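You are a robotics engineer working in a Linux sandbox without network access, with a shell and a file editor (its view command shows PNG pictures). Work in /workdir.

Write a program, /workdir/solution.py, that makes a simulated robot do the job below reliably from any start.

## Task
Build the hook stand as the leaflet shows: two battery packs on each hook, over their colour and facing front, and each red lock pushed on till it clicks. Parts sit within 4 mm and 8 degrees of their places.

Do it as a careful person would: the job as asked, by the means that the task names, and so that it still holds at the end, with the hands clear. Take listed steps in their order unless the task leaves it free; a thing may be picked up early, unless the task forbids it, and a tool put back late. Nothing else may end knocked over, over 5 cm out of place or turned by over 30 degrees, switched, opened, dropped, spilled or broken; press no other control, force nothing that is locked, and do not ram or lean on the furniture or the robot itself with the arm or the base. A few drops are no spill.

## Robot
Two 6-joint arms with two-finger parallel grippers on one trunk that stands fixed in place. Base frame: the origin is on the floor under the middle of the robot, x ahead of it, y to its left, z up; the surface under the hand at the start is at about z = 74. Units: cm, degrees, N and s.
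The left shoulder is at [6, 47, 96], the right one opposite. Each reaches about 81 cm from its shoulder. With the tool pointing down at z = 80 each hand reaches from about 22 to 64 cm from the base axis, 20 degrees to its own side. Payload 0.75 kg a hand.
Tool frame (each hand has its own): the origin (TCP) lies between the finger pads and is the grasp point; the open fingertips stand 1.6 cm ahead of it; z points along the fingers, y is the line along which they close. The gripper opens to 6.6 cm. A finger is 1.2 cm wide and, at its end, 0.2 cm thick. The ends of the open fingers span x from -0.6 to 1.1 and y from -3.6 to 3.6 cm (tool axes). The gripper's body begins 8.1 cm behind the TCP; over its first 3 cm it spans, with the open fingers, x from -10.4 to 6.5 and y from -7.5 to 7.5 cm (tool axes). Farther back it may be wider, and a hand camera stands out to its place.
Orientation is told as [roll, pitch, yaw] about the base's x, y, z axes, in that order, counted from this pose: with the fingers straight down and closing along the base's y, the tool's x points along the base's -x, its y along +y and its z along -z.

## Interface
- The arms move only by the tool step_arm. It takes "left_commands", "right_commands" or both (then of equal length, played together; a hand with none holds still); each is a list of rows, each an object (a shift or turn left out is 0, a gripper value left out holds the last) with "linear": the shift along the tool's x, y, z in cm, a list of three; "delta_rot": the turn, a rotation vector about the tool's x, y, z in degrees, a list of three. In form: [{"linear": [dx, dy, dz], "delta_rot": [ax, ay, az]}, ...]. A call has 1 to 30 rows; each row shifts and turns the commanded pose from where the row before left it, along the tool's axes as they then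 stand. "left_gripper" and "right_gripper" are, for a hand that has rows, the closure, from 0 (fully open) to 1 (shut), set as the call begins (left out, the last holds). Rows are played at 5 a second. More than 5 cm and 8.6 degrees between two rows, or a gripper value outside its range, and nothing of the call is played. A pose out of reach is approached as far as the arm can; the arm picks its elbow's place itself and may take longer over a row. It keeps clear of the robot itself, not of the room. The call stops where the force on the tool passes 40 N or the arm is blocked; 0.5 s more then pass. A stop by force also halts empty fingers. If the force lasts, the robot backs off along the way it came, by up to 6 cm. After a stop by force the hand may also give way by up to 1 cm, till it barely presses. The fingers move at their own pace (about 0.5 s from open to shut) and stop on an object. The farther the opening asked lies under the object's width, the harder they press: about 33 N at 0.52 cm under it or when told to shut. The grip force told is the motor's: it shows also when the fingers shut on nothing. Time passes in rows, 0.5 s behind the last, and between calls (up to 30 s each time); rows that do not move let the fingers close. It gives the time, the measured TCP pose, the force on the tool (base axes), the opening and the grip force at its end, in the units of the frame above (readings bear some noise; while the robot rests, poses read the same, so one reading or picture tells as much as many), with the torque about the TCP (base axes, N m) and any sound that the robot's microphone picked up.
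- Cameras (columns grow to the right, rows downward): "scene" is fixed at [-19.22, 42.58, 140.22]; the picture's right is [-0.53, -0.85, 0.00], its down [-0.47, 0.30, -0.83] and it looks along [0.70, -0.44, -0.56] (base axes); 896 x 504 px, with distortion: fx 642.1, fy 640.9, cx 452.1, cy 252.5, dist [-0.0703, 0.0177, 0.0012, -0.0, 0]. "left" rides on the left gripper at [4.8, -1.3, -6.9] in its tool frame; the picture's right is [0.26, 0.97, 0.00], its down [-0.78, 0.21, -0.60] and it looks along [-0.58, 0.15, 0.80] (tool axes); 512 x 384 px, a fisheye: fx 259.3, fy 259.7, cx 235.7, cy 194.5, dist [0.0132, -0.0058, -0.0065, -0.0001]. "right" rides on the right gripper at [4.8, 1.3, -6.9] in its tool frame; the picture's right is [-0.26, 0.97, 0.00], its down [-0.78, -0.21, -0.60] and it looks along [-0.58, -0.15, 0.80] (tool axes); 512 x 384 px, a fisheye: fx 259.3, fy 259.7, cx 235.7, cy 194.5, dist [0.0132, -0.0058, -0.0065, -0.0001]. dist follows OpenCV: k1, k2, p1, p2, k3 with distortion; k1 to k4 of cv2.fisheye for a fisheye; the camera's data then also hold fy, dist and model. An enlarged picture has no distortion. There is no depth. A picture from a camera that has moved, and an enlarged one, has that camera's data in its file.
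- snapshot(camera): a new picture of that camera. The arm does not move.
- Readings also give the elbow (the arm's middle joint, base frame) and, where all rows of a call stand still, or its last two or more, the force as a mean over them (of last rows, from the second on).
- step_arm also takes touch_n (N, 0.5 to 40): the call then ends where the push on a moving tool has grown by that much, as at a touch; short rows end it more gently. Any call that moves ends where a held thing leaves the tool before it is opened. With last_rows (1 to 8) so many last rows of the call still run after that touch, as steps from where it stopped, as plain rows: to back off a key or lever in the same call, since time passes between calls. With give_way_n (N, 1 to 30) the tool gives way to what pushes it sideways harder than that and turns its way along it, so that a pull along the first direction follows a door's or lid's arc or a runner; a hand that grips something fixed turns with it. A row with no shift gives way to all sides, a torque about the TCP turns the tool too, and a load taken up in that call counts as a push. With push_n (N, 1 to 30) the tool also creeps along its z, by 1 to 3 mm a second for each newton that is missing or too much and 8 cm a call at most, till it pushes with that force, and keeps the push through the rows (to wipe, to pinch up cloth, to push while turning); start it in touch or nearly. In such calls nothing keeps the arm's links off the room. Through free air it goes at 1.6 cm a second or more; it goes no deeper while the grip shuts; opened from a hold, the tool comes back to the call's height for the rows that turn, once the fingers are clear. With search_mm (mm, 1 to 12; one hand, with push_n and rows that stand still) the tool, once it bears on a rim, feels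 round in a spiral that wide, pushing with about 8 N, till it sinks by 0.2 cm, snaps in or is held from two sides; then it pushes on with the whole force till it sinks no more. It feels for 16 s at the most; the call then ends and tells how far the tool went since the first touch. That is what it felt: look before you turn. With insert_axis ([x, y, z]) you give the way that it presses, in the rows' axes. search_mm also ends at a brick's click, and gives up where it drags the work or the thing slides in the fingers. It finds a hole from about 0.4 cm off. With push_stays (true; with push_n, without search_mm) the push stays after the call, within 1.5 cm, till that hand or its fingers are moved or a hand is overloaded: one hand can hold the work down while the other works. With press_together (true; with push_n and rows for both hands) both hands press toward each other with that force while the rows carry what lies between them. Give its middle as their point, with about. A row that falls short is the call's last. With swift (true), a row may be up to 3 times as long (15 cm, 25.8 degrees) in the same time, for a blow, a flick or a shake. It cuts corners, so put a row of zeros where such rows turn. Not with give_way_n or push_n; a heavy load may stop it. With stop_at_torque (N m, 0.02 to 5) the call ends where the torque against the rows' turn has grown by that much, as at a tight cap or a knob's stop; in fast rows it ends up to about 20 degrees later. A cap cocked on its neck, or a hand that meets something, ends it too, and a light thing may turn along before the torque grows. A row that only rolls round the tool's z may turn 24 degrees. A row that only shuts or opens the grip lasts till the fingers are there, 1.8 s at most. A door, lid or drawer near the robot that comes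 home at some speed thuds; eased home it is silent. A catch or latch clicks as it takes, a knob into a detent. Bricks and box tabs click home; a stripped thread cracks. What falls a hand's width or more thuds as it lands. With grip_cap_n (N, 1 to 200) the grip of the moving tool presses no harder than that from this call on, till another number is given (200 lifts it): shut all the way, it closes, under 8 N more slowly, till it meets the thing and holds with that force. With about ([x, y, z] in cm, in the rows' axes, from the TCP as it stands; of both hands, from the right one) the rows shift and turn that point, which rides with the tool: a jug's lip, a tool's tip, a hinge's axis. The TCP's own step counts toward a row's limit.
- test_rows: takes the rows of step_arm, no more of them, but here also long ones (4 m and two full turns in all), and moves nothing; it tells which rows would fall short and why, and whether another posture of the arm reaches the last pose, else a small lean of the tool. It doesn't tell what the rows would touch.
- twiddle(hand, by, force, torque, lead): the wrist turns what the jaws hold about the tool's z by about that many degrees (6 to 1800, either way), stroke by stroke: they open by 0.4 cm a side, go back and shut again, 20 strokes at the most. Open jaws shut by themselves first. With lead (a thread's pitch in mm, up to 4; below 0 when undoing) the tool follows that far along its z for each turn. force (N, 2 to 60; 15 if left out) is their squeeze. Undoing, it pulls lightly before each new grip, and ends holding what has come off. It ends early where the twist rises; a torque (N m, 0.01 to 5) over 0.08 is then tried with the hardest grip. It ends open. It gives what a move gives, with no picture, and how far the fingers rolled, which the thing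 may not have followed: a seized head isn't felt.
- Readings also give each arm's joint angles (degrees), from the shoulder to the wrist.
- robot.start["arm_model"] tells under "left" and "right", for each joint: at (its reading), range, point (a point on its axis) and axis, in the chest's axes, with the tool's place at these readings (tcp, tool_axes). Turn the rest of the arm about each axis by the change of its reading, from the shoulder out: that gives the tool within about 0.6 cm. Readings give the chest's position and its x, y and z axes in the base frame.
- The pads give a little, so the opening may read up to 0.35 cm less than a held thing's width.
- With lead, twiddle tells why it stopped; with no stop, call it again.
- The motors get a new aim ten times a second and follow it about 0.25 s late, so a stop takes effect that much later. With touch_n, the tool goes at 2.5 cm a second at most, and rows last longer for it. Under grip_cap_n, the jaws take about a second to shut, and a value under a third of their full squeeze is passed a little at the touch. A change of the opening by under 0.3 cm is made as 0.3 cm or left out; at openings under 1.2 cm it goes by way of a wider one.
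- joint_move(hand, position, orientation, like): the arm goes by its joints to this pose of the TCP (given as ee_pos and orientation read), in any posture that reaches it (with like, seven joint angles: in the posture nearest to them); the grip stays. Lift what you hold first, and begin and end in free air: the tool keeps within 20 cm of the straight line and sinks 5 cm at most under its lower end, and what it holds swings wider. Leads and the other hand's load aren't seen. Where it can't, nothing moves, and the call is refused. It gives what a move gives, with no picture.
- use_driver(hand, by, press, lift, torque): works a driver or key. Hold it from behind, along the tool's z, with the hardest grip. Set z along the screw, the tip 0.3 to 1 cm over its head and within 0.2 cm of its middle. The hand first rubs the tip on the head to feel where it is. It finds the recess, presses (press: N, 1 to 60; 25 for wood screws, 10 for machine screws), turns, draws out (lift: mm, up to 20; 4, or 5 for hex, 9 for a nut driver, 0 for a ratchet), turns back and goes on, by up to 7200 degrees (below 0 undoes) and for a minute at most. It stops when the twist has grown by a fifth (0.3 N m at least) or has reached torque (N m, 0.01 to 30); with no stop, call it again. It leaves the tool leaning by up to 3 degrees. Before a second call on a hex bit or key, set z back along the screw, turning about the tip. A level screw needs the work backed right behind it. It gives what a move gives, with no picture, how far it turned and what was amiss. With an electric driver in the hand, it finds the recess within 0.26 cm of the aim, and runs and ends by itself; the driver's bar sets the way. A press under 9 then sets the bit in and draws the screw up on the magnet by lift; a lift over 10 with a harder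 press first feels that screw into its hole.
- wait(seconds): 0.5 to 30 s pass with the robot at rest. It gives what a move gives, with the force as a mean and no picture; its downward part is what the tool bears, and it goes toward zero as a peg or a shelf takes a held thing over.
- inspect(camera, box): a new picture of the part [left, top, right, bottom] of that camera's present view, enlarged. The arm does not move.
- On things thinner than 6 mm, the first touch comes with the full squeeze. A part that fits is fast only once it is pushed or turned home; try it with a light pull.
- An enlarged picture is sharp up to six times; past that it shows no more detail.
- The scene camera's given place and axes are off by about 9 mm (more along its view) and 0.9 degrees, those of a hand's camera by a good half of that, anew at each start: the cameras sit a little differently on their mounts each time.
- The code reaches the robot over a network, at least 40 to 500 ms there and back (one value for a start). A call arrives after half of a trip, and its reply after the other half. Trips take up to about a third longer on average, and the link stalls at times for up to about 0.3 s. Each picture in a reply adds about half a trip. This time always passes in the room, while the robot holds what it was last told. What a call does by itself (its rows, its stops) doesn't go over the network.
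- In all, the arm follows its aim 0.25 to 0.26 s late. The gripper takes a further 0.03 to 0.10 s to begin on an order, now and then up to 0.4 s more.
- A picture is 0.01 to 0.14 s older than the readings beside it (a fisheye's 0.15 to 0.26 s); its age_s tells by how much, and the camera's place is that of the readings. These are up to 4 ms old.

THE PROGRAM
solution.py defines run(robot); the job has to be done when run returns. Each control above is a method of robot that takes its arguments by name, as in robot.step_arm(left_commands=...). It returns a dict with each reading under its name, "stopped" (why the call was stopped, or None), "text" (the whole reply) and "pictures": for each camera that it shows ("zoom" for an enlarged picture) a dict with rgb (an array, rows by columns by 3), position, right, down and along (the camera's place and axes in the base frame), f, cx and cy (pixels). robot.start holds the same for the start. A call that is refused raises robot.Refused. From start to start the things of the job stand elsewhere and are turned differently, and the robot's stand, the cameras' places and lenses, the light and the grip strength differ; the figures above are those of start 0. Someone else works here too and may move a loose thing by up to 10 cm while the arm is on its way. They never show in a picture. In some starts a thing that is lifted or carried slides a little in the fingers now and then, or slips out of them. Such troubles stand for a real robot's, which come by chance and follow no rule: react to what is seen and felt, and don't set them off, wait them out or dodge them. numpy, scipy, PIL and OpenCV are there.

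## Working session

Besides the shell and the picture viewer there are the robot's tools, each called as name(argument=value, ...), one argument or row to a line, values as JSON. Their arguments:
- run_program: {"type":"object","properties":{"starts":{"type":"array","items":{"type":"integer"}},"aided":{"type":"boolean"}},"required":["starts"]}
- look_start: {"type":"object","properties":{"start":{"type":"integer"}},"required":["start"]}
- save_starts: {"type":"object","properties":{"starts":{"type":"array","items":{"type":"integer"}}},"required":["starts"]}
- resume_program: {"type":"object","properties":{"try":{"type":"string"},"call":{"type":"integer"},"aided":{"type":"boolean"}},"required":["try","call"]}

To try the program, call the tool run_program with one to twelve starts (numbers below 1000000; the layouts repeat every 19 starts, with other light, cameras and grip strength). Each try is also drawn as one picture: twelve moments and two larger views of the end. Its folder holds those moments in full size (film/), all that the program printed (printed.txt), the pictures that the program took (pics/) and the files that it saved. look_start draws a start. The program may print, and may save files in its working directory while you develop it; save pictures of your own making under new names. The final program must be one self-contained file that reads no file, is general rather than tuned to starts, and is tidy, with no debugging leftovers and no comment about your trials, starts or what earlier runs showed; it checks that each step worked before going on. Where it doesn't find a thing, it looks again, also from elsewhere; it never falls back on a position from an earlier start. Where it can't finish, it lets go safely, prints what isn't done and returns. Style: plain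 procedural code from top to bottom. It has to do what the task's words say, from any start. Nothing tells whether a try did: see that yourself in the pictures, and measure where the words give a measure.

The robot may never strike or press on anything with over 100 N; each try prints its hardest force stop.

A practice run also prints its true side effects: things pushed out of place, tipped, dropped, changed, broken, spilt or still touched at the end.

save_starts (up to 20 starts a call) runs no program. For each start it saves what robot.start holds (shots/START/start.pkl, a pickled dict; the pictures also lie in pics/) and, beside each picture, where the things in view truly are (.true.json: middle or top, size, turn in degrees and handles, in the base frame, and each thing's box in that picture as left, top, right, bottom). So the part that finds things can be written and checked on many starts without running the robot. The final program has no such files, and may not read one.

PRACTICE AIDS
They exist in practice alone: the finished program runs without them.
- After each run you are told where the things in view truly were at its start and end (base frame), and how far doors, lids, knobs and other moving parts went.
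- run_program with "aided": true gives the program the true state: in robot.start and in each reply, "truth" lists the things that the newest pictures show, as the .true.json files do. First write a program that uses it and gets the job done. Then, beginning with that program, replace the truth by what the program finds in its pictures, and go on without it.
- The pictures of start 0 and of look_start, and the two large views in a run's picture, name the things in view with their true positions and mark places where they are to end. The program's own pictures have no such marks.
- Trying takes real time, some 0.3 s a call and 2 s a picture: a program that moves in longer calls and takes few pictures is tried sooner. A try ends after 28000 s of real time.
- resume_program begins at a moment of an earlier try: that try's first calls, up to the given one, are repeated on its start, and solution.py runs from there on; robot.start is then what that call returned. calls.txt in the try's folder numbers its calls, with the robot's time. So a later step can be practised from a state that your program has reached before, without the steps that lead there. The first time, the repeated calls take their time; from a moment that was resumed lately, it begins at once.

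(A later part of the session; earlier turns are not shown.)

```bash
cd /workdir/src; cat c_motion.py
```

```text
# ---------------------------------------------------------------- moving

SAG = np.array([0, 0.16, 0.15, 0.64, 0.28, 0])          # degrees that a joint gives per N m of weight
DEAD_BAND = np.array([0.3, 0.19, 0.19, 0.05, 0.03, 0.3])  # degrees that it trails by friction, plus 0.07 per N m


class Setback(Exception):
    """A step did not work; the caller looks at how things stand and goes on from there."""


def joints(w, hand):
    return w['nodes'][hand]['q'] + w['nodes'][hand]['zero']


def held_by(w, hand):
    return next((name for name, node in w['nodes'].items() if node['parent'] == hand and 'shape' in node), None)


def reset_aim(w, hand):
    """Sets the motors' aim, which a stop leaves unknown, to where the arm is."""
    arm = w['nodes'][hand]
    q = arm['q'] - SAG * gravity_torque(hand, arm['q'])
    arm.update(aim=forward(hand, q), push=np.zeros(6), drift=np.zeros(6))
    angles = Rotation.from_matrix(arm['aim'][:3, :3] @ TOOL_DOWN).as_euler('xyz', degrees=True)
    try:
        take_readings(w, w['robot'].joint_move(hand=hand, position=arm['aim'][:3, 3].tolist(),
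                                               orientation=angles.tolist(), like=np.insert(q, 2, 0).tolist()))
    except w['robot'].Refused:
        pass


def send_rows(w, hand, rows, **options):
    for k in range(0, len(rows), 30):
        reply = w['robot'].step_arm(**{hand + '_commands': rows[k:k + 30]}, **options)
        take_readings(w, reply)
        if reply['stopped']:
            reset_aim(w, hand)
            raise Setback('the %s arm stopped: %s' % (hand, reply['stopped']))
    return reply


def play(w, hand, path, still=3, free=True, extra=0.0, pace=4.8, **options):
    """Leads the arm through these true joint angles, aiming off for weight and friction."""
    arm = w['nodes'][hand]
    rows, at = [], arm['q']
    for q in path:
        wanted = q - arm['zero']
        weight = gravity_torque(hand, wanted)
        moves = np.abs(wanted - at) > 0.04
        arm['push'] = np.where(moves, np.sign(wanted - at), 0.5 * arm['push'])
        at = np.where(moves, wanted, at)
        aim = wanted - SAG * weight - arm['drift'] + arm['push'] * (DEAD_BAND + 0.07 * np.abs(weight)) + extra
        for T in blend(arm['aim'], forward(hand, aim), pace, 1.73 * pace):
            d = twist(inv(arm['aim']) @ T)
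            rows.append({'linear': d[3:].tolist(), 'delta_rot': d[:3].tolist()})
            arm['aim'] = T
    reply = send_rows(w, hand, rows + [{}] * still, **options)
    if free:
        arm['drift'] = np.clip(arm['drift'] + 0.5 * (arm['q'] - at), -2, 2)
    return reply


def reachable(q, margin=0.0):
    return ((q > LOWEST + margin) & (q < HIGHEST - margin)).all(-1)


def go_straight(w, hand, T, step=2.0, **options):
    path = inverse(hand, blend(where(w, hand), T, step))
    if not reachable(path, -4).all() or np.abs(np.diff(np.vstack([joints(w, hand), path]), axis=0)).max() > 40:
        raise Setback('the %s arm cannot go straight there' % hand)
    return play(w, hand, path, **options)


def settle(w, hand, T, within=0.09, tries=3, **options):
    """Goes straight to the tool pose T and corrects what is left; returns how far off the tool ends."""
    for _ in range(tries):
        go_straight(w, hand, T, **options)
        off = twist(inv(T) @ where(w, hand))
        if norm(off[3:]) < within and norm(off[:3]) < 5 * within:
            break
    return norm(off[3:])


def set_grip(w, hand, opening, force=200):
    closure = float(np.clip(1 - opening / FULL_OPENING, 0, 1))
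    rows = [{}] * (3 if force == 200 else 7)
    return send_rows(w, hand, rows, **{hand + '_gripper': closure, 'grip_cap_n': force})


def hand_points(hand, width):
    """Sample points of a gripper in its tool frame, and the room that each should keep."""
    points = np.vstack([carry(T, shape['points']) for _, shape, T in gripper_bodies(hand, np.eye(4), width)])
    return points, np.interp(points[:, 2], (-8, -3, 1.6), (0.6, 0.3, 0))


def arm_room(hand, q, points, margin, scene):
    """The clearance of the hand (given by its points) and the forearm in each of the postures q."""
    _, elbow, tool = arm_frames(hand, q)
    return np.minimum(clearance(scene, carry(tool, points), margin), clearance(scene, carry(elbow, LINK['points']), 0.8))


def obstacles(w, hand, leave_out=(), more=()):
    return scenery(thing_bodies(w, leave_out) + arm_bodies(w, OTHER[hand]) + [('trunk', TRUNK, np.eye(4)), *more])


def joint_line(hand, a, b):
    """Postures from a (left out) to b, spaced for one row each."""
    tools = forward(hand, np.linspace(a, b, 9))
    d = twist(inv(tools[:-1]) @ tools[1:])
    n = int(8 * max(norm(d[:, 3:], axis=1).max() / 3.5, norm(d[:, :3], axis=1).max() / 7)) + 1
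    return np.linspace(a, b, n + 1)[1:]


def find_way(w, hand, goal):
    """Postures that lead the arm, and what it holds, to the goal posture without touching anything."""
    load = held_by(w, hand)
    points, margin = hand_points(hand, w['nodes'][hand]['width'])
    if load:
        cargo = carry(w['nodes'][load]['T'], w['nodes'][load]['shape']['points'])
        points, margin = np.vstack([points, cargo]), np.r_[margin, np.zeros(len(cargo))]
    scene = obstacles(w, hand, [load])
    ends = np.array([joints(w, hand), goal])
    end_room, end_places = arm_room(hand, ends, points, margin, scene), forward(hand, ends)[:, :3, 3]

    def is_clear(a, b):
        q = np.linspace(a, b, 2 * len(joint_line(hand, a, b)) + 1)
        away = norm(forward(hand, q)[:, None, :3, 3] - end_places, axis=2)
        needed = np.minimum((np.minimum(end_room, 1.0) - 0.25 + 0.15 * away).min(1), 1.3)
        return all((arm_room(hand, q[k::4], points, margin, scene) >= needed[k::4]).all() for k in range(min(4, len(q))))

    if is_clear(*ends):
        return joint_line(hand, *ends)
    random = np.random.default_rng(0)
    trees = [[[ends[0]]], [[ends[1]]]]
    for trial in range(300):
        side, size = trial % 2, min(4 + trial * 0.6, 35)
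        branch = trees[side][random.integers(len(trees[side])) if trial > 60 else 0]
        jump = random.normal(size=6) * [0.5, 0.5, 0.7, 1, 0.7, 1] - [0, 0.8, 0, 0, 0, 0]
        q = np.clip(branch[-1] + size * jump + random.uniform(0, 0.4) * (ends[1 - side] - branch[-1]), LOWEST, HIGHEST)
        if is_clear(branch[-1], q):
            trees[side].append(branch + [q])
            for other in [trees[1 - side][0]] + trees[1 - side][1:][-3:]:
                if is_clear(q, other[-1]):
                    stops = (branch + [q] + other[::-1])[::1 - 2 * side]
                    return np.vstack([np.vstack([joint_line(hand, a, b), b]) for a, b in zip(stops, stops[1:])])
    raise Setback('the %s arm finds no free way' % hand)


def travel(w, hand, goal, **options):
    """Moves the arm to a posture or tool pose through free air."""
    q = inverse(hand, goal) if goal.ndim == 2 else goal
    if not reachable(q, -4):
        raise Setback('the %s arm cannot reach there' % hand)
    play(w, hand, find_way(w, hand, q), still=4, **options)


def rest(w, hand):
    if np.abs(joints(w, hand) - REST).max() > 8:
        travel(w, hand, REST)


# ---------------------------------------------------------------- choosing grasps

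DOWN = pose(turn=(0, 180, 0))
BACK_OFF = 4.5
PASS_COST = 5.0


def pinches(points, turns, depth, width, cost, risk=0):
    """Grasps (tool poses in the part's frame) that pinch each point, in each turn, so deep behind the fingertips."""
    turns = np.reshape(turns, (-1, 4, 4))
    return [{'tool': pose(point) @ turn @ roll @ pose((0.08 * depth - 0.35, 0, depth - 1.6)), 'point': np.array(point, float),
             'width': width, 'cost': cost(point), 'risk': risk}
            for point in points for turn in turns for roll in spin('z', (0, 180))]


def grasps_for(kind):
    """Ways to hold a part; the cost says how unfit a way is for putting the part in its place, the risk how insecure."""
    around = np.arange(0, 360, 15)
    sideways = spin('x', np.arange(-75, 76, 15)) @ spin('z', 90) @ DOWN
    if kind == 'bar':
        level = spin('z', around) @ spin('x', 90) @ spin('y', -90) @ DOWN
        return (pinches([(0, y, 1.35) for y in (0, 7.4, -7.4)], sideways, 0.3, 1.0, lambda p: 0.2 * abs(p[1]))
                + pinches([(0, y, 1.55) for y in (0, 7.4, -7.4)], level, 0.35, 3.1, lambda p: 0.2 * abs(p[1])))
    if kind == 'pack':
        edges = [(0, 0, z) for z in (3.4, 1.7, 0, -1.7, -3.4)]
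        askew = spin('z', (-14, -8, 8, 14))[:, None] @ spin('y', (-80, -70, -60, -50)) @ DOWN
        return (pinches(edges, spin('y', around) @ DOWN, 0.6, 5.6, lambda p: 0.15 * (3.4 - p[2]))
                + pinches(edges[:3], askew, 1.1, 5.5, lambda p: 2, 4)
                + pinches([(0, y, 2.8) for y in (1.8, -1.8)], sideways, 0.3, 0.26, lambda p: 2))
    round_about = spin('x', np.arange(0, 360, 22.5))[:, None] @ spin('y', np.arange(-72, 73, 12)) @ DOWN
    if kind == 'hook':
        return pinches(carry(PEG, box((-2.6, -4.2, -5.8, -7.4), 0, 0)), round_about, 0.7, 0.4, lambda p: 0.6 * (-2.6 - p[0]))
    ends = spin('x', np.arange(0, 360, 22.5)) @ spin('z', 90) @ DOWN
    return pinches([(-0.1, 0, 0)], round_about, 0.4, 1.8, lambda p: 0) + pinches([(0, 0, 0)], ends, 0.3, 2.0, lambda p: 0)


def opening_for(grasp):
    return min(grasp['width'] + 1.7, FULL_OPENING)


def backed_off(tool, distances=BACK_OFF):
    return tool @ pose(np.multiply.outer(distances, (0, 0, -1)))


def make_kind(solids, kind, symmetries):
    shape = make_shape(solids)
    scene, grasps = scenery([(kind, shape, np.eye(4))]), []
    clouds = {}
    for grasp in grasps_for(kind):
        if grasp['width'] not in clouds:
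            clouds[grasp['width']] = hand_points('left', opening_for(grasp))[0]
        if clearance(scene, carry(backed_off(grasp['tool'], np.array([0, 2.0])), clouds[grasp['width']]), most=0.5).min() > 0.35:
            grasps.append(grasp)
    return {'name': kind, 'grasps': grasps, 'symmetries': symmetries}


def strain(q):
    """How awkward a posture is; infinite beyond the joints' limits."""
    beyond = np.maximum([-30, -40, 48, -140, 32, -140] - q, q - [80, 55, 140, 140, 92, 140]).clip(0) / [30, 30, 20, 30, 18, 30]
    return np.where(reachable(q, 1.0), (beyond ** 2).sum(-1), np.inf)


def postures(hand, tools, way):
    """For tool poses in the part's frame: the postures along the part's way, and backing off from its end."""
    tools = tools[..., None, :, :]
    return inverse(hand, np.concatenate([way @ tools, backed_off(way[-1] @ tools, np.array([2, BACK_OFF]))], -3))


def reach_cost(hand, tools, way):
    q = postures(hand, tools, way)
    camera_up = (way[-1] @ tools)[..., 2, :3] @ [-0.58, 0, 0.8]
    return np.where(np.ptp(q, axis=-2).max(-1) < 50, strain(q).max(-1), np.inf) + 1.5 * (camera_up + 1)


def room_cost(hand, grasp, way, scene):
    """Grows as the open hand's clearance along the way shrinks; infinite if it would touch something."""
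    q = postures(hand, grasp['tool'], way)
    points, margin = hand_points(hand, opening_for(grasp))
    if carry(forward(hand, q[len(way) - 1]), points)[:, 2].min() < BOARD_TOP - 1.5:
        return np.inf
    room = arm_room(hand, q, points, margin, scene).min()
    if room < 0.03 and (room < -0.3 or arm_room(hand, q, points, margin / 2, scene).min() < 0.03):
        return np.inf
    return max(0.7 - room, 0) * 3 + max(-room, 0) * 15


def turned(grasp, symmetry):
    """The same hold on the part after the part's frame is renamed by one of its symmetries."""
    return dict(grasp, tool=symmetry @ grasp['tool'], point=symmetry[:3, :3] @ grasp['point'] + symmetry[:3, 3],
                symmetry=symmetry)


def tools_of(grasps):
    return np.array([grasp['tool'] for grasp in grasps])


def workable(hand, grasps, way, scene, most, extra=0.0):
    """Up to so many (cost, grasp) pairs with which the hand can take the part along the way, cheapest first."""
    costs = reach_cost(hand, tools_of(grasps), way) + [grasp['risk'] for grasp in grasps] + extra
    found = []
    for k in np.argsort(costs)[:np.isfinite(costs).sum()]:
        cost = costs[k] + room_cost(hand, grasps[k], way, scene)
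        if np.isfinite(cost):
            found.append((cost, grasps[k]))
            if len(found) == most:
                break
    return sorted(found, key=lambda pair: pair[0])


def passing_costs(giver, grasp, grasps):
    """For each of the grasps: how tight it is for the other hand to take it while the giver holds the part."""
    tools = tools_of(grasps)
    apart = np.degrees(np.arccos(np.clip(tools[:, :3, 2] @ grasp['tool'][:3, 2], -1, 1)))
    room = np.where(apart > 55, 2.0, 0)
    scene = scenery([body for width in (grasp['width'], opening_for(grasp)) for body in gripper_bodies(giver, grasp['tool'], width)])
    for width in {g['width'] for g in grasps}:
        same = np.nonzero((room > 0) & [g['width'] == width for g in grasps])[0]
        for opening in (opening_for({'width': width}), width):
            points, margin = hand_points(OTHER[giver], opening)
            for k in range(0, len(same), 100):
                some = same[k:k + 100]
                room[some] = np.minimum(room[some], clearance(scene, carry(tools[some], points), 1.5 * margin))
    return np.where(room > 0.28, 1.5 / room.clip(0.28, 1.5) - 1 + (np.maximum(90 - apart, 0) / 30) ** 2, np.inf)


def meeting(w, name, holds, scene):
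    """The cost and the part's pose for passing it between two (hand, grasp) holds."""
    turns = pose(turn=Rotation.random(1500, 0).as_rotvec(degrees=True))
    middle = np.mean([grasp['point'] for _, grasp in holds], axis=0)
    places = carry(where(w, 'kit'), box((-24, -17), (-12, 0, 12), (11, 19, 27)))
    parts = (pose(places)[:, None] @ turns @ pose(-middle)).reshape(-1, 4, 4)
    costs = 0.06 * (parts[:, 2, :3] @ middle + parts[:, 2, 3] - BOARD_TOP)
    for hand, grasp in holds:
        q = inverse(hand, parts @ grasp['tool'])
        costs = costs + strain(q) + 0.5 * ((parts @ grasp['tool'])[:, 2, :3] @ [-0.58, 0, 0.8] + 1)
        parts, costs = parts[np.isfinite(costs)], costs[np.isfinite(costs)]
    for k in np.argsort(costs)[:150]:
        room = [clearance(scene, carry(parts[k:k + 1], w['nodes'][name]['shape']['points']), most=3.0)[0] - 1]
        links = []
        for hand, grasp in holds:
            q = postures(hand, grasp['tool'], parts[k:k + 1])
            fine = np.isfinite(strain(q)).all() and np.ptp(q, axis=0).max() < 30
            room.append(arm_room(hand, q, *hand_points(hand, opening_for(grasp)), scene).min() if fine else 0)
            links.append(arm_frames(hand, q[0])[1])
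        room.append(clearance(scenery([('arm', LINK, links[0])]), carry(links[1], LINK['points'])[None], 5)[0])
        if min(room) > 1.5:
            return costs[k], parts[k]
    return np.inf, None


def lifting_way(w, name):
    return pose(np.outer((3.2, 1.6, 0), (0, 0, 1))) @ where(w, name)


def grasp_in_place(w, name, way):
    """The hand and grasp for moving a part along a short way from where it is."""
    grasps, way = w['nodes'][name]['kind']['grasps'], np.concatenate([way, where(w, name)[None], way[-1:]])
    scene = scenery(thing_bodies(w, [name]) + [('trunk', TRUNK, np.eye(4))])
    options = [(cost, hand, grasp) for hand in SIDE
               for cost, grasp in workable(hand, grasps, way, scene, 20, np.array([g['cost'] for g in grasps]))]
    if not options:
        raise Setback('no hand can get at the %s' % name)
    return min(options, key=lambda option: option[0])[1:]


def plan(w, name, way, most_passes=3):
    """The cheapest chain of holds that takes the part to the end of its way.

    A chain is a list of (hand, grasp, pose of the part when that hand takes it); None if there is none.
    """
    node, kind = w['nodes'][name], w['nodes'][name]['kind']
    scene = scenery(thing_bodies(w, [name]) + [('trunk', TRUNK, np.eye(4))])
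    if node['parent'] in SIDE:
        firsts = {node['parent']: [(0, dict(w['nodes'][node['parent']]['grasp'], tool=inv(node['T'])))]}
    else:
        firsts = {hand: workable(hand, kind['grasps'], lifting_way(w, name), scene, 150) for hand in SIDE}
    best = (np.inf, None)
    for hand, options in firsts.items():
        options = [(cost + grasp['cost'], turned(grasp, s)) for cost, grasp in options for s in kind['symmetries']]
        if options:
            costs, grasps = zip(*options)
            for cost, grasp in workable(hand, grasps, way, scene, 5, np.array(costs))[:1]:
                if cost < best[0]:
                    best = cost, [(hand, turned(grasp, inv(grasp['symmetry'])), None)]
    chains = [(cost, [(hand, grasp, None)]) for hand, options in firsts.items() for cost, grasp in options[:60]]
    lasts = {}
    for passes in range(1, most_passes + 1):
        if best[0] < PASS_COST * passes + 3:
            break
        finished, longer = [], []
        for cost, chain in chains:
            giver, taker = chain[-1][0], OTHER[chain[-1][0]]
            if taker not in lasts:
                fitting = workable(taker, kind['grasps'], way, scene, 60, np.array([g['cost'] for g in kind['grasps']]))
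                lasts[taker] = [(c, turned(grasp, inv(s))) for s in kind['symmetries'] for c, grasp in fitting]
            if lasts[taker]:
                ends, grasps = zip(*lasts[taker])
                total = cost + PASS_COST + np.array(ends) + passing_costs(giver, chain[-1][1], grasps)
                finished += [(total[k], chain, grasps[k]) for k in np.argsort(total)[:3] if np.isfinite(total[k])]
        for cost, chain, grasp in sorted(finished, key=lambda entry: entry[0])[:12]:
            chain = chain + [(OTHER[chain[-1][0]], grasp, None)]
            for k in range(1, len(chain)):
                if cost < best[0]:
                    extra, part = meeting(w, name, [hold[:2] for hold in chain[k - 1:k + 1]], scene)
                    cost, chain[k] = cost + extra - 1, (*chain[k][:2], part)
            if cost < best[0]:
                best = cost, chain
        if best[0] < PASS_COST * (passes + 1) + 3 or passes == most_passes:
            break
        random = np.random.default_rng(passes)
        for cost, chain in sorted(chains, key=lambda entry: entry[0] + random.uniform(0, 2))[:6]:
            total = cost + PASS_COST + passing_costs(chain[-1][0], chain[-1][1], kind['grasps']) + [g['risk'] for g in kind['grasps']]
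            longer += [(total[k], chain + [(OTHER[chain[-1][0]], kind['grasps'][k], None)])
                       for k in np.argsort(total + random.uniform(0, 2, len(total)))[:15] if np.isfinite(total[k])]
        chains = longer
    return best
```

```bash
cd /workdir/src; cat d_job.py e_steps.py
```

```text
# ---------------------------------------------------------------- finding the kit

def likeness(picture, material):
    """For each pixel, from 0 to 1: how much it looks like this strong colour."""
    colour, wanted = tint(picture['image'])[..., :2], TINTS[MATERIALS.index(material), :2]
    along = colour @ wanted / (wanted @ wanted)
    across = colour @ (wanted[::-1] * [1, -1]) / (wanted @ wanted) / np.maximum(along, 0.5)
    return (np.clip((along - 0.45) / 0.25, 0, 1) * np.exp(-(across / 0.35) ** 2)).astype(np.float32)


def find_kit(w, picture):
    """Slides the kit's pattern of coloured things over the table till it matches the picture."""
    marks = [(colour, (-11.2, y, 0.6)) for colour, y in LABELS.items()] + [('red', (-13.5, y, 0.9)) for y in RACK_PLACES]
    marks += [(colour, (x, y, 7)) for x, y, colour in PACK_SLOTS]
    grid = box(np.arange(35, 80), np.arange(-25, 26), np.arange(-15, 16, 5))
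    places = pose(grid * [1, 1, 0] + [0, 0, BOARD_TOP], grid * [0, 0, 1])
    camera = where(w, picture['camera'])
    blur = picture['f'] * (0.015 if picture['camera'] == 'scene camera' else 0.05)
    at = project(picture, carry(inv(camera) @ places, np.array([point for _, point in marks])))
    seen = ((at > 0) & (at < picture['image'].shape[1::-1])).all(2)
    score = 0
    for colour in {colour for colour, _ in marks}:
        near = np.sqrt(cv2.GaussianBlur(likeness(picture, colour), (0, 0), blur)).clip(0, 0.5) * 2
        score = score + (pixels(near, at) * seen)[:, [c == colour for c, _ in marks]].sum(1)
    put(w, 'kit', None, places[score.argmax()], (0.05, 0.05, 2.5, 1.5, 1.5, 0.1))
    return score.max()


def start_world(robot):
    w = {'robot': robot, 'nodes': {}, 'P': np.zeros((0, 0)), 'heard': ''}
    for hand in SIDE:
        add_node(w, hand, (0.7, 0.7, 0.7, 2.2, 2.2, 2.2), parent=None, zero=np.zeros(6))
    take_readings(w, robot.start)
    for eye, lens in robot.start['pictures'].items():
        parent = eye if eye in SIDE else None
        mount = inv(w['nodes'][eye]['tool'] if parent else np.eye(4)) @ camera_reading(lens)
        spread = (0.4, 0.4, 0.4, 0.35, 0.35, 0.7) if parent else (0.7, 0.7, 0.7, 0.6, 0.6, 1.3)
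        add_node(w, eye + ' camera', spread, parent=parent, T=mount, mount=mount, lens=lens)
    add_node(w, 'kit', np.zeros(6), parent=None, T=pose((55, 0, BOARD_TOP)), shape=make_shape(kit_solids(), 5))
    add_node(w, 'stand', (0.03, 0.03, 0.5, 0.2, 0.2, 0.02), parent='kit', T=pose((-0.53, 0, 0)), shape=make_shape(stand_solids(), 5))

    def add_part(name, kind, solids, at, spread):
        add_node(w, name, spread, parent='kit', T=pose(at), shape=make_shape(solids), kind=kind)

    bar = make_kind(bar_solids(), 'bar', spin('z', (0, 180)))
    hook = make_kind(hook_solids(), 'hook', spin('z', (0,)))
    pack = make_kind(pack_solids('teal'), 'pack', spin('z', (0,)))
    lock = make_kind(lock_solids(), 'lock', spin('x', np.arange(0, 360, 22.5)))
    add_part('crossbar', bar, bar_solids(), (-20, 0, 0), (0.1, 1, 0.5, 0.15, 0.4, 0.03))
    for k, y in enumerate(RACK_PLACES):
        add_part('hook %d' % (k + 1), hook, hook_solids(), (3.5, y, 5.53), (0.5, 1.5, 1.5, 0.08, 0.3, 0.08))
        add_part('lock %d' % (k + 1), lock, lock_solids(), (-13.5, y, 0.9), (0.1, 0.5, 3, 0.25, 0.15, 0.03))
    for x, y, colour in PACK_SLOTS:
        name = '%s pack %d' % (colour, 1 + ('%s pack 1' % colour in w['nodes']))
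        add_part(name, pack, pack_solids(colour), (x, y, 4.75), (0.3, 1.5, 1.5, 0.1, 0.4, 0.04))
    return w


SURVEY = [((46, 14, 79, 0, 87, 31), 6.6), ((59, 10, 91, -14, 58, 104), 1.5),
          ((42, -4, 107, -6, 42, -140), 4.0), ((25, -1, 98, 0, 82, 25), 6.6)]


def survey(w):
    """Finds the kit, then learns the errors of both arms and of all cameras from a few views of it."""
    for hand in SIDE:
        reset_aim(w, hand)
    picture = take_picture(w, 'scene')
    find_kit(w, picture)
    observe(w, [picture])
    for hand in SIDE:
        rest(w, hand)
    for hand in SIDE:
        for posture, opening in SURVEY:
            travel(w, hand, np.array(posture, float), **{hand + '_gripper': 1 - opening / FULL_OPENING})
            picture = take_picture(w, hand)
            measure(w, [picture], [hand])
            observe(w, [picture])
        rest(w, hand)


# ---------------------------------------------------------------- looking

def points_of(w, *names):
    return np.vstack([carry(where(w, name), w['nodes'][name]['shape']['points']) for name in names])


def look(w, eyes, *names, points=None):
    """Corrects the estimate by pictures of these things; returns the first one's support (None: not in view)."""
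    points = points_of(w, names[0]) if points is None else points
    return observe(w, [take_picture(w, eye, points) for eye in eyes], names).get(names[0])


def confirm(w, eyes, *names, **options):
    support = look(w, eyes, *names, **options)
    if support is not None and support < 0.6:
        raise Setback('the %s is not where it was thought to be' % names[0])


def share_seen(scene, eye, points):
    return (cast(scene, eye, points - eye)[0] > 1 - 0.8 / norm(points - eye, axis=1)).mean()


def aim_camera(w, hand, points, unlike=(), busy=()):
    """Moves a hand to where its camera has a free view of the points, from a side unlike these directions.

    It keeps clear of the busy bodies, too.  Returns whether it found such a place.
    """
    target = (points.min(0) + points.max(0)) / 2
    choices = box(np.arange(-135, 136, 22.5), np.arange(0, 91, 15), (0, 90, 180, 270), (12, 20))
    tools = (pose(target) @ spin('z', choices[:, 0]) @ spin('y', -choices[:, 1]) @ DOWN @ spin('z', choices[:, 2])
             @ pose(np.outer(choices[:, 3], (0, 0, -1)) + [-3.5, 0, 0]))
    q, eyes = inverse(hand, tools), (tools @ w['nodes'][hand + ' camera']['T'])[:, :3, 3]
    costs = 0.6 * strain(q) + np.abs(q - joints(w, hand)).max(1) / 300
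    for direction in unlike:
        costs += 2 * (unit(target - eyes) @ direction) ** 4
    scene = obstacles(w, hand, more=busy)
    some = points[::max(len(points) // 30, 1)]
    for k in np.argsort(costs)[:min(200, np.isfinite(costs).sum())]:
        costs[k] -= 1 + 5 * share_seen(scene, eyes[k], some)
    for k in np.argsort(costs)[:min(80, np.isfinite(costs).sum())]:
        if arm_room(hand, q[k:k + 1], *hand_points(hand, w['nodes'][hand]['width']), scene)[0] > 1.8:
            travel(w, hand, q[k])
            return True
    return False


def view_of(w, eye, points):
    return unit(points.mean(0) - where(w, eye + ' camera')[:3, 3])


# ---------------------------------------------------------------- handling parts

SQUEEZE = {'bar': 200, 'hook': 200, 'lock': 200, 'pack': 8}


def rename_frame(w, name, symmetry):
    """Describes a part by its frame turned by one of its symmetries."""
    node = w['nodes'][name]
    F = np.eye(len(w['P']))
    F[node['slot'], node['slot']] = adjoint(symmetry)
    w['P'] = F @ w['P'] @ F.T
    node['T'] = node['T'] @ inv(symmetry)


def may_have_slid(w, name, amount=1.0):
    """Admits that a held part may have turned or shifted between the pads."""
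    hand = w['nodes'][name]['parent']
    loosen(w, name, amount * np.array([0.7, 2, 0.7, 0.1, 0.03, 0.1]), w['nodes'][hand]['grasp']['point'])


def clamp(w, hand, name, grasp):
    """The shut pads have centred the part; along them it keeps its place."""
    off = twist(where(w, name, hand) @ grasp['tool']) * [0, 1, 0, 1, 0, 1]
    w['nodes'][hand]['grasp'] = grasp
    put(w, name, hand, untwist(off) @ inv(grasp['tool']), np.zeros(6))
    loosen(w, name, (1.5, 2, 1.5, 0.15, 0.07, 0.15), grasp['point'])


def still_holds(w, hand):
    arm = w['nodes'][hand]
    return held_by(w, hand) is not None and arm['width'] > max(arm['grasp']['width'] - 0.7, 0.1)


def open_and_back_off(w, hand, grasp):
    set_grip(w, hand, opening_for(grasp))
    go_straight(w, hand, backed_off(where(w, hand)), step=1.0)


def let_go(w, hand, name, parent):
    """Opens the hand, leaves the part with its new parent and backs off."""
    attach(w, name, parent)
    open_and_back_off(w, hand, w['nodes'][hand]['grasp'])


def grip(w, hand, name, grasp):
    """Closes the hand on a part that rests somewhere or that the other hand holds."""
    node = w['nodes'][name]
    giver = node['parent'] if node['parent'] in SIDE else None
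    eyes = hand, giver or 'scene'
    set_grip(w, hand, opening_for(grasp))
    travel(w, hand, backed_off(where(w, name) @ grasp['tool']))
    for distance in (2.0, 0):
        confirm(w, eyes, name)
        settle(w, hand, backed_off(where(w, name) @ grasp['tool'], distance), within=0.4 if distance else 0.2, step=1.0)
    confirm(w, [hand], name)
    if norm((where(w, hand, name) - grasp['tool'])[:3, 3]) > 0.2:
        settle(w, hand, where(w, name) @ grasp['tool'], within=0.15)
    set_grip(w, hand, 0, SQUEEZE[node['kind']['name']])
    if not -0.5 < w['nodes'][hand]['width'] - grasp['width'] < 0.3:
        open_and_back_off(w, hand, grasp)
        raise Setback('the %s hand missed the %s' % (hand, name))
    clamp(w, hand, name, grasp)
    if giver:
        open_and_back_off(w, giver, w['nodes'][giver]['grasp'])
        may_have_slid(w, name)
        confirm(w, eyes, name)
        rest(w, giver)


def pick_up(w, hand, name, grasp):
    """Grips a resting part and lifts it out of its holder; lets it be if it jams there."""
    holder = w['nodes'][name]['parent']
    grip(w, hand, name, grasp)
    start = where(w, hand)
    for height in (1.2, 2.2, 3.4):
        go_straight(w, hand, pose((0, 0, height)) @ start, step=0.6, pace=0.8, free=False)
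        if where(w, hand)[2, 3] < start[2, 3] + height - 0.6:
            go_straight(w, hand, start, step=0.6, pace=0.8, free=False)
            let_go(w, hand, name, holder)
            loosen(w, name, (2, 3, 2, 0.1, 0.15, 0.3))
            raise Setback('the %s jams' % name)
    may_have_slid(w, name)
    confirm(w, (hand, 'scene'), name)


def fetch(w, name, way):
    """Gets the part into a hand that can take it along its way; returns that hand."""
    for _ in range(5):
        chain = plan(w, name, way)[1]
        if chain is None:
            raise Setback('no hand can take the %s to its place' % name)
        holder = w['nodes'][name]['parent']
        if holder not in SIDE:
            rest(w, OTHER[chain[0][0]])
            pick_up(w, chain[0][0], name, chain[0][1])
        elif len(chain) > 1:
            hand, grasp, part = chain[1]
            travel(w, holder, part @ inv(w['nodes'][name]['T']))
            may_have_slid(w, name)
            confirm(w, (holder, 'scene'), name)
            grip(w, hand, name, grasp)
        else:
            symmetry = inv(chain[0][1]['symmetry'])
            rename_frame(w, name, symmetry)
            w['nodes'][holder]['grasp'] = turned(chain[0][1], symmetry)
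            return holder
    raise Setback('the %s goes from hand to hand in vain' % name)


def tool_for(w, name, base, goal):
    """The tool pose that gives the held part this pose in the base's frame."""
    return where(w, base) @ goal @ inv(w['nodes'][name]['T'])


def misses(w, name, base, goal, points):
    """How far these points of the part are from where the goal pose has them, in the base's axes."""
    return carry(where(w, name, base), np.array(points, float)) - carry(goal, np.array(points, float))


def ease(w, hand, T, most=6.0, within=0.17):
    """Moves gently to the tool pose T, pushing with about so many N at most; True if it got there."""
    arm = w['nodes'][hand]
    drift = arm['drift']
    for _ in range(5):
        reply = go_straight(w, hand, T, step=0.5, pace=0.6)
        there = norm((where(w, hand) - T)[:3, 3]) < within
        if there or norm(reply[hand + '_mean force']) > most:
            break
    arm['drift'] = drift
    return there
```

```bash
cd /workdir/src; cat f_fit.py; cat dbg.py x_b.py mk.sh
```

```text
# ---------------------------------------------------------------- mounting parts

# For each kind of part: the points that must be in place, the axes across its way in, the step of that way at
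# which it has entered, what to photograph (from its place), and its play there or how it settles when let go.
MOUNTING = {
    'bar': ([(0, -16, 0), (0, 16, 0)], [0, 1], 2, box(span(1), span(17), (0, 7)), (0.05, 0.7, 0.1, 0.04, 0.07, 0.03)),
    'hook': ([(0, -1.2, -2), (0, 1.2, -2)], [0, 1], 4, box((-6, 3), span(4), (-3, 5)), (0.3, 0.5, 1.2, 0.02, 0.08, 0.03)),
    'pack': ([(0, 0, HOLE_MIDDLE)], [1, 2], 2, box((-6.5, 4), span(5), (-3, 7)), (2, 3, 3, 0.15, 0.1, 0.1)),
    'lock': ([(1, 0, 0)], [1, 2], 2, box((-3, 5), span(3.5), span(3.5)), (2, 2, 2, 0.1, 0.1, 0.1))}
GIVE = np.array([0.65, 0.16, 0.15, 0.64, 0.28, 0.6])     # degrees of aim that make a joint press with 1 N m


def steps_of_job():
    """For each part, in the leaflet's order: what it is mounted on, and its pose there."""
    hooks = ['hook %d' % (k + 1) for k in range(4)]
    steps = {'crossbar': ('stand', pose((0, 0, BAR_SEAT)))}
    steps.update({hook: ('crossbar', pose((0, y, NOTCH_FLOOR))) for hook, y in zip(hooks, LABELS.values())})
    for turn, x in ((1, -3.05), (2, -5.45)):
        steps.update({'%s pack %d' % (colour, turn): (hook, PEG @ pose((x, 0, -HANG_POINT))) for hook, colour in zip(hooks, LABELS)})
    steps.update({hook.replace('hook', 'lock'): (hook, PEG @ pose((PEG_TIP + 0.08, 0, 0))) for hook in hooks})
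    return steps


STEPS = steps_of_job()


def kind_of(w, name):
    return w['nodes'][name]['kind']['name']


def way_in(w, name):
    """A part's poses, in its base's frame, from clear of its place, by the mouth, to home."""
    goal = STEPS[name][1]
    tip, up = PEG_TIP - goal[0, 3], HANG_POINT - HOLE_MIDDLE
    return goal @ pose({
        'bar': [(0, 0, 3.6), (0, 0, 2.5), (0, 0, 1.3), (0, 0, -0.1)],
        'hook': [(-0.3, 0, 3.6), (-0.3, 0, 2.7), (-0.3, 0, 2.05), (0.1, 0, 2.05), (0, 0, 1), (0, 0, -0.1)],
        'pack': [(tip - 1.5, 0, up), (tip - 0.45, 0, up), (tip + 1, 0, up), (0, 0, up), (0, 0, 0.08)],
        'lock': [(-2.6, 0, 0), (-1.5, 0, 0), (-0.4, 0, 0), (0, 0, 0)]}[kind_of(w, name)])


def distance_from_home(w, name):
    """How far the part's key points and middle are from their places; 20 degrees count as 1 cm."""
    (base, goal), node = STEPS[name], w['nodes'][name]
    points = MOUNTING[kind_of(w, name)][0] + [node['shape']['points'].mean(0)]
    goals = goal @ node['kind']['symmetries']
    turns = norm(twist(inv(goals) @ where(w, name, base))[:, :3] * [len(goals) < 3, 1, 1], axis=1)
    return min(max(norm(misses(w, name, base, G, points), axis=1).max(), turn / 20) for G, turn in zip(goals, turns))


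def is_home(w, name):
    node = w['nodes'][name]
    fast = node.get('clicked') or kind_of(w, name) != 'lock'
    return bool(fast and node['parent'] == STEPS[name][0] and not node.get('lost') and distance_from_home(w, name) < 0.33)


def seat(w, name):
    """A bar or hook that is about in its place is taken to sit there, within its play."""
    if name in STEPS and kind_of(w, name) in ('bar', 'hook') and distance_from_home(w, name) < 0.5:
        put(w, name, *STEPS[name], MOUNTING[kind_of(w, name)][4])


def watch(w, name):
    """Posts the free hand where it sees the held part meet its base; returns the cameras to use."""
    hand, base = w['nodes'][name]['parent'], STEPS[name][0]
    keys, way = np.array(MOUNTING[kind_of(w, name)][0], float), way_in(w, name)
    points = np.vstack([points_of(w, name, base), carry(where(w, base) @ way[1], keys)])
    near = [norm(points[:, None] - carry(T, keys), axis=2).min(1) < 2 for T in (where(w, name), where(w, base) @ way[2])]
    points = points[near[0] | near[1]]
    unlike = [view_of(w, hand, points), 0.8 * view_of(w, 'scene', points)]
    unlike += [np.array([0, 1, 0]), np.array([0, 0, 1])] if kind_of(w, name) == 'bar' else []
    last = tool_for(w, name, base, way[-1])
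    busy = [body for T in (last, backed_off(last)) for body in gripper_bodies(hand, T, opening_for(w['nodes'][hand]['grasp']))]
    return (hand, OTHER[hand], 'scene') if aim_camera(w, OTHER[hand], points, unlike, busy) else (hand, 'scene')


def check(w, name, eyes, slid=0.0):
    """Looks at a held part together with its base."""
    base, goal = STEPS[name]
    may_have_slid(w, name, slid)
    confirm(w, eyes, name, base, points=carry(where(w, base) @ goal, MOUNTING[kind_of(w, name)][3]))


def enter(w, name, eyes):
    """Lines the held part up with the mouth of its place and moves it in a little way."""
    hand, base, way = w['nodes'][name]['parent'], STEPS[name][0], way_in(w, name)
    keys, across, inside = MOUNTING[kind_of(w, name)][:3]
    for _ in range(4):
        settle(w, hand, tool_for(w, name, base, way[0]), within=0.3)
        for _ in range(2):
            check(w, name, eyes)
            for _ in range(4):
                off = np.abs(misses(w, name, base, way[1], keys)).max(0)
                if off[across].max() < 0.1 and off.max() < 0.25:
                    break
                go_straight(w, hand, tool_for(w, name, base, way[1]), step=0.7, pace=1.0)
        for stop in way[2:inside + 1]:
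            ease(w, hand, tool_for(w, name, base, stop))
        check(w, name, eyes, 1.0)
        print('entered', misses(w, name, base, way[inside], keys).ravel())
        if np.abs(misses(w, name, base, way[inside], keys)).max() < 0.4:
            return
    raise Setback('the %s does not go onto the %s' % (name, base))


def press(w, hand, q, force):
    """Makes the hand, which is stopped by something in the posture q, press on it with this force (base axes)."""
    torque = np.degrees(0.01) * (force @ forward(hand, q)[:3, :3]) @ screws(hand, q)[3:]
    return play(w, hand, [q], free=False, extra=GIVE * torque, pace=1.2)


def hold_stand(w, hand, y):
    """Presses the stand's foot down with the shut fingers, as near to this y of the stand as the hand can get."""
    choices = box(np.arange(-12, 13, 3), np.arange(-90, 91, 22.5), (15, 30, 45, 60), (0, 90, 180, 270))
    spots = pose(np.outer(choices[:, 0], (0, 1, 0)) + [-10, 0, 0.6])
    tools = (where(w, 'stand') @ spots @ spin('z', choices[:, 1]) @ spin('y', -choices[:, 2]) @ DOWN
             @ spin('z', choices[:, 3]) @ pose((-0.35, 0, -1.6)))
    q = inverse(hand, pose(np.outer((1.8, 3.5), (0, 0, 1))) @ tools[:, None])
    costs = strain(q).max(1) + np.abs(choices[:, 0] - y) / 6 + choices[:, 2] / 60
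    scene = obstacles(w, hand)
    for k in np.argsort(costs)[:np.isfinite(costs).sum()]:
        if arm_room(hand, q[k], *hand_points(hand, 0), scene).min() > 1.2:
            set_grip(w, hand, 0)
            travel(w, hand, q[k, 1])
            go_straight(w, hand, tools[k], step=0.7, pace=0.8, free=False)
            press(w, hand, joints(w, hand), np.array([0, 0, -22]))
            return True
    return False


def click_home(w, name):
    """Pushes a lock on, harder and harder till it snaps, while the other hand holds the stand."""
    hand, base = w['nodes'][name]['parent'], STEPS[name][0]
    helper = OTHER[hand]
    holding = hold_stand(w, helper, where(w, base, 'stand')[1, 3])
    q, start, along = joints(w, hand), where(w, hand), where(w, base)[:3, 0]
    w['heard'] = ''
    try:
        for force in np.arange(10, 36, 3):
            press(w, hand, q, force * along)
            print('   push', holding, force, np.array(DBG['last'][hand + '_mean force']), (where(w, hand) - start)[:3, 3], np.array(DBG['last'][helper + '_mean force']))
            if 'snap' in w['heard'] or (where(w, hand) - start)[:3, 3] @ along > 1.2:
                break
    finally:
        w['nodes'][name]['clicked'] = 'snap' in w['heard']
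        press(w, hand, joints(w, hand), 0 * along)
        if holding:
            press(w, helper, joints(w, helper), 0 * along)
            go_straight(w, helper, pose((0, 0, 3.5)) @ where(w, helper), step=1.0)
        rest(w, helper)
    loosen(w, 'stand', (0, 0, 0.7, 0.2, 0.2, 0))


def mount(w, name):
    """Takes a part to its place on its base, by sight and by touch, and checks that it stays there."""
    base, kind, way = STEPS[name][0], kind_of(w, name), way_in(w, name)
    keys, _, inside, _, settling = MOUNTING[kind]
    on_base = w['nodes'][name]['parent'] == base
    if on_base:
        hand, grasp = grasp_in_place(w, name, where(w, base) @ way[-2:])
        rest(w, OTHER[hand])
        grip(w, hand, name, grasp)
    else:
        hand = fetch(w, name, where(w, base) @ way)
        rest(w, OTHER[hand])
        travel(w, hand, tool_for(w, name, base, way[0] @ inv(way[1]) @ way[0]))
    seat(w, base)
    eyes = watch(w, name)
    check(w, name, eyes, 1.0)
    try:
        if not on_base:
            enter(w, name, eyes)
        for stop in way[-2:] if on_base else way[inside + 1:]:
            ease(w, hand, tool_for(w, name, base, stop))
            check(w, name, eyes, 0.5)
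        print('placed', twist(inv(STEPS[name][1]) @ where(w, name, base)))
        if kind == 'lock':
            click_home(w, name)
            eyes = hand, 'scene'
    except Setback:
        if still_holds(w, hand) and not on_base:
            ease(w, hand, tool_for(w, name, base, way[0]))
        raise
    let_go(w, hand, name, base)
    loosen(w, name, settling, keys[0] if kind == 'pack' else (0, 0, 0))
    seat(w, name)
    support = look(w, eyes, name, base) or 0
    print('final', twist(inv(STEPS[name][1]) @ where(w, name, base)), '%.2f' % support)
    if support < 0.6 or not is_home(w, name):
        raise Setback('the %s does not sit right' % name)


# ================================================================ practice harness
import pickle, time, os, sys
np.set_printoptions(precision=2, suppress=True, linewidth=200)
DBG = {'calls': 0, 'pic': 0, 'log': [], 't0': time.time(), 'wait': 0.0, 'truth': None, 'clock': 0}


say = print


def print(*a):
    if os.path.basename(sys.argv[0]) in ('view.py', 'refine.py') or sys.argv[0].startswith('/tmp/t'): say(*a)
    else:
        with open('log.txt', 'a') as f: say(*a, file=f)


class Spy:
    def __init__(s, robot):
        s.robot = robot; s.start = robot.start; s.Refused = robot.Refused

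    def __getattr__(s, name):
        def call(**kw):
            t = time.time()
            try:
                r = getattr(s.robot, name)(**kw)
            finally:
                DBG['calls'] += 1; DBG['wait'] += time.time() - t
            if r.get('truth'): DBG['truth'] = r['truth']
            DBG['clock'] = r.get('clock', DBG['clock']); DBG['last'] = r
            odd = [l for l in r.get('text', '').split('\n') if l.strip() and not l.startswith(('clock', 'left_', 'right_', 'chest', 'right joints', 'left joints'))]
            if odd and name != 'inspect' or r.get('stopped'): print('   [call %d %s]' % (DBG['calls'], name), r.get('stopped'), odd, [k for k in r if not k.startswith(('clock', 'left', 'right', 'chest', 'text', 'stopped', 'pictures'))])
            return r
        return call


def stamp(): return '[c%d p%d %.0fs cpu%.0f]' % (DBG['calls'], DBG['pic'], time.time() - DBG['t0'], time.time() - DBG['t0'] - DBG['wait'])


def bare(w):
    nodes = {n: {k: (v['name'] if k == 'kind' else v) for k, v in node.items() if k not in ('shape', 'lens')} for n, node in w['nodes'].items()}
    return pickle.loads(pickle.dumps(dict({k: v for k, v in w.items() if k != 'robot'}, nodes=nodes)))


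def restore(w, saved):
    for k, v in saved.items():
        if k != 'nodes': w[k] = v
    for n, node in saved['nodes'].items():
        if 'grasp' in node: node['grasp'].setdefault('risk', 0)
        w['nodes'][n].pop('lost', None); w['nodes'][n].update({k: v for k, v in node.items() if k != 'kind'})


def checkpoint(w, tag):
    pickle.dump((DBG['calls'], DBG['pic'], bare(w), {n: v['lens'] for n, v in w['nodes'].items() if 'lens' in v}, tag), open('ck_%04d.pkl' % DBG['calls'], 'wb')); print('==', tag, stamp())
    pickle.dump(DBG['events'], open('events.pkl', 'wb'))
    if not os.path.exists('start.pkl'): pickle.dump({k: v for k, v in w['robot'].start.items()}, open('start.pkl', 'wb'))


_take_picture, _measure = take_picture, measure


def take_picture(w, eye, points=None):
    picture = _take_picture(w, eye, points); DBG['pic'] += 1; picture['n'] = DBG['pic']
    zoom = DBG['last']['pictures']['zoom']
    small = {k: v for k, v in picture.items() if k != 'image'}; small['jpg'] = cv2.imencode('.jpg', zoom['rgb'], [1, 95, cv2.IMWRITE_JPEG_SAMPLING_FACTOR, cv2.IMWRITE_JPEG_SAMPLING_FACTOR_444])[1]
    state = bare(w); state['P'] = state['P'].astype(np.float64)
    os.makedirs('st', exist_ok=True); pickle.dump((small, state, DBG['calls'], DBG['truth']), open('st/%03d.pkl' % DBG['pic'], 'wb'))
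    return picture


def measure(w, pictures, names, *a, **k):
    r = _measure(w, pictures, names, *a, **k)
    if r and 'jumped' in r: print('   jump', names[0], 'p%s' % pictures[0].get('n'), r['twist'][0], '%.2f' % r['support'])
    if r: DBG['log'].append('%s%s %d %.2f (%.1f,%.2f,s%.0f)' % (names[0].replace(' pack ', '').replace(' ', ''), '+' * (len(names) > 1) + '!JUMP' * ('jumped' in r), r['points'], r['support'], norm(r['twist'][0, :3]), norm(r['twist'][0, 3:]), r['surprise']))
    return r


_observe = observe


def observe(w, pictures, *a, **k):
    s = _observe(w, pictures, *a, **k)
    if 'robot' in w and isinstance(w['robot'], Spy):
        open('fits.txt', 'a').write('p%s %s: %s\n' % (pictures[0].get('n'), ''.join(p['camera'][0] for p in pictures), '; '.join(DBG['log']))); DBG['log'].clear()
    return s


DBG['events'], DBG['depth'] = [], 0


def recorded(name):
    inner = globals()[name]

    def slim(v):
        if isinstance(v, list) and v and isinstance(v[0], dict) and 'image' in v[0]: return ('pictures', [p['n'] for p in v])
        if isinstance(v, dict) and 'left_ee_pos' in v: return {k: x for k, x in v.items() if k not in ('pictures', 'truth', 'text')}
        return v

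    def outer(w, *a, **k):
        if not DBG['depth'] and isinstance(w.get('robot'), Spy): DBG['events'].append((name, pickle.loads(pickle.dumps([slim(v) for v in a])), k))
        DBG['depth'] += 1
        try:
            return inner(w, *a, **k)
        finally:
            DBG['depth'] -= 1
    globals()[name] = outer


for _name in ('take_readings', 'loosen', 'put', 'attach', 'rename_frame', 'observe', 'measure', 'clamp', 'seat', 'may_have_slid'): recorded(_name)


_play = play
DBG['plays'] = []


def play(w, hand, path, *a, **k):
    arm = w['nodes'][hand]; before = arm['q'].copy(); aim0 = inverse(hand, arm['aim']); zero = arm['zero'].copy()
    r = _play(w, hand, path, *a, **k)
    DBG['plays'].append(dict(hand=hand, call=DBG['calls'], before=before, aim0=aim0, aim=inverse(hand, arm['aim']), path=np.array(path) - zero, after=arm['q'].copy(), free=k.get('free', True), load=held_by(w, hand), force=r[hand + '_contact_force']))
    if len(DBG['plays']) % 5 == 0: pickle.dump(DBG['plays'], open('plays.pkl', 'wb'))
    return r


def resumed(robot, path):
    class Fake: start = pickle.load(open('/workdir/shots/0/start.pkl', 'rb'))
    w = start_world(Fake); DBG['calls'], DBG['pic'], state, lenses, tag = pickle.load(open(path, 'rb')); restore(w, state)
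    for n, lens in lenses.items(): w['nodes'][n]['lens'] = lens
    w['robot'] = Spy(robot); take_readings(w, robot.start)
    return w, tag


_plan = plan


def desc(chain):
    if chain is None: return 'NONE'
    o = []
    for h, g, m in chain:
        o.append('%s pt%s z%s y%s' % (h[0], g['point'].round(1).tolist(), g['tool'][:3, 2].round(1).tolist(), np.abs(g['tool'][:3, 1]).round(1).tolist()) + ('' if m is None else ' @%s' % m[:3, 3].round().tolist()))
    return ' > '.join(o).replace('.0', '').replace(', ', ',').replace('-0,', '0,').replace('-0]', '0]')


def plan(w, name, *a, **k):
    r = _plan(w, name, *a, **k); print('plan', name, '%.1f' % r[0], desc(r[1]), 'width %.2f' % w['nodes'][r[1][0][0]]['width'] if r[1] else '', stamp()); return r


def run(robot):
    if 'pictures' in robot.start and len(robot.start['pictures']) == 3:
        w = start_world(Spy(robot)); survey(w); checkpoint(w, 'survey')
    else:
        w, tag = resumed(robot, open('/workdir/src/resume.txt').read().strip())
    failed = []
    for name, (base, goal) in STEPS.items():
        if base in failed: failed.append(name); continue
        if is_home(w, name): continue
        for attempt in range(3):
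            try:
                mount(w, name); checkpoint(w, name); break
            except Setback as e:
                print('SETBACK', e, stamp(), [w['nodes'][h]['width'] for h in SIDE]); checkpoint(w, 'setback ' + name)
                if w['nodes'][name]['parent'] in SIDE and not still_holds(w, w['nodes'][name]['parent']):
                    attach(w, name, 'kit'); w['nodes'][name]['lost'] = True
                for h in SIDE:
                    if not held_by(w, h): rest(w, h)
                take_picture(w, 'scene'); print([(t) for t in DBG['truth'] or [] if w['nodes'][name]['kind']['name'] in str(t)])
                if w['nodes'][name].get('lost'): failed.append(name); break
        else:
            failed.append(name)
            if w['nodes'][name]['parent'] in SIDE: say('STUCK', name); return
    for h in SIDE: rest(w, h)
    import resource; say('failed', failed, stamp(), resource.getrusage(0).ru_maxrss // 1000, 'MB')
#!/bin/bash
# mk.sh [extra files]: practice build
cd /workdir/src; cat a_base.py b_vision.py c_motion.py d_job.py e_steps.py f_fit.py "$@" > ../solution.py; python -m py_compile ../solution.py
```

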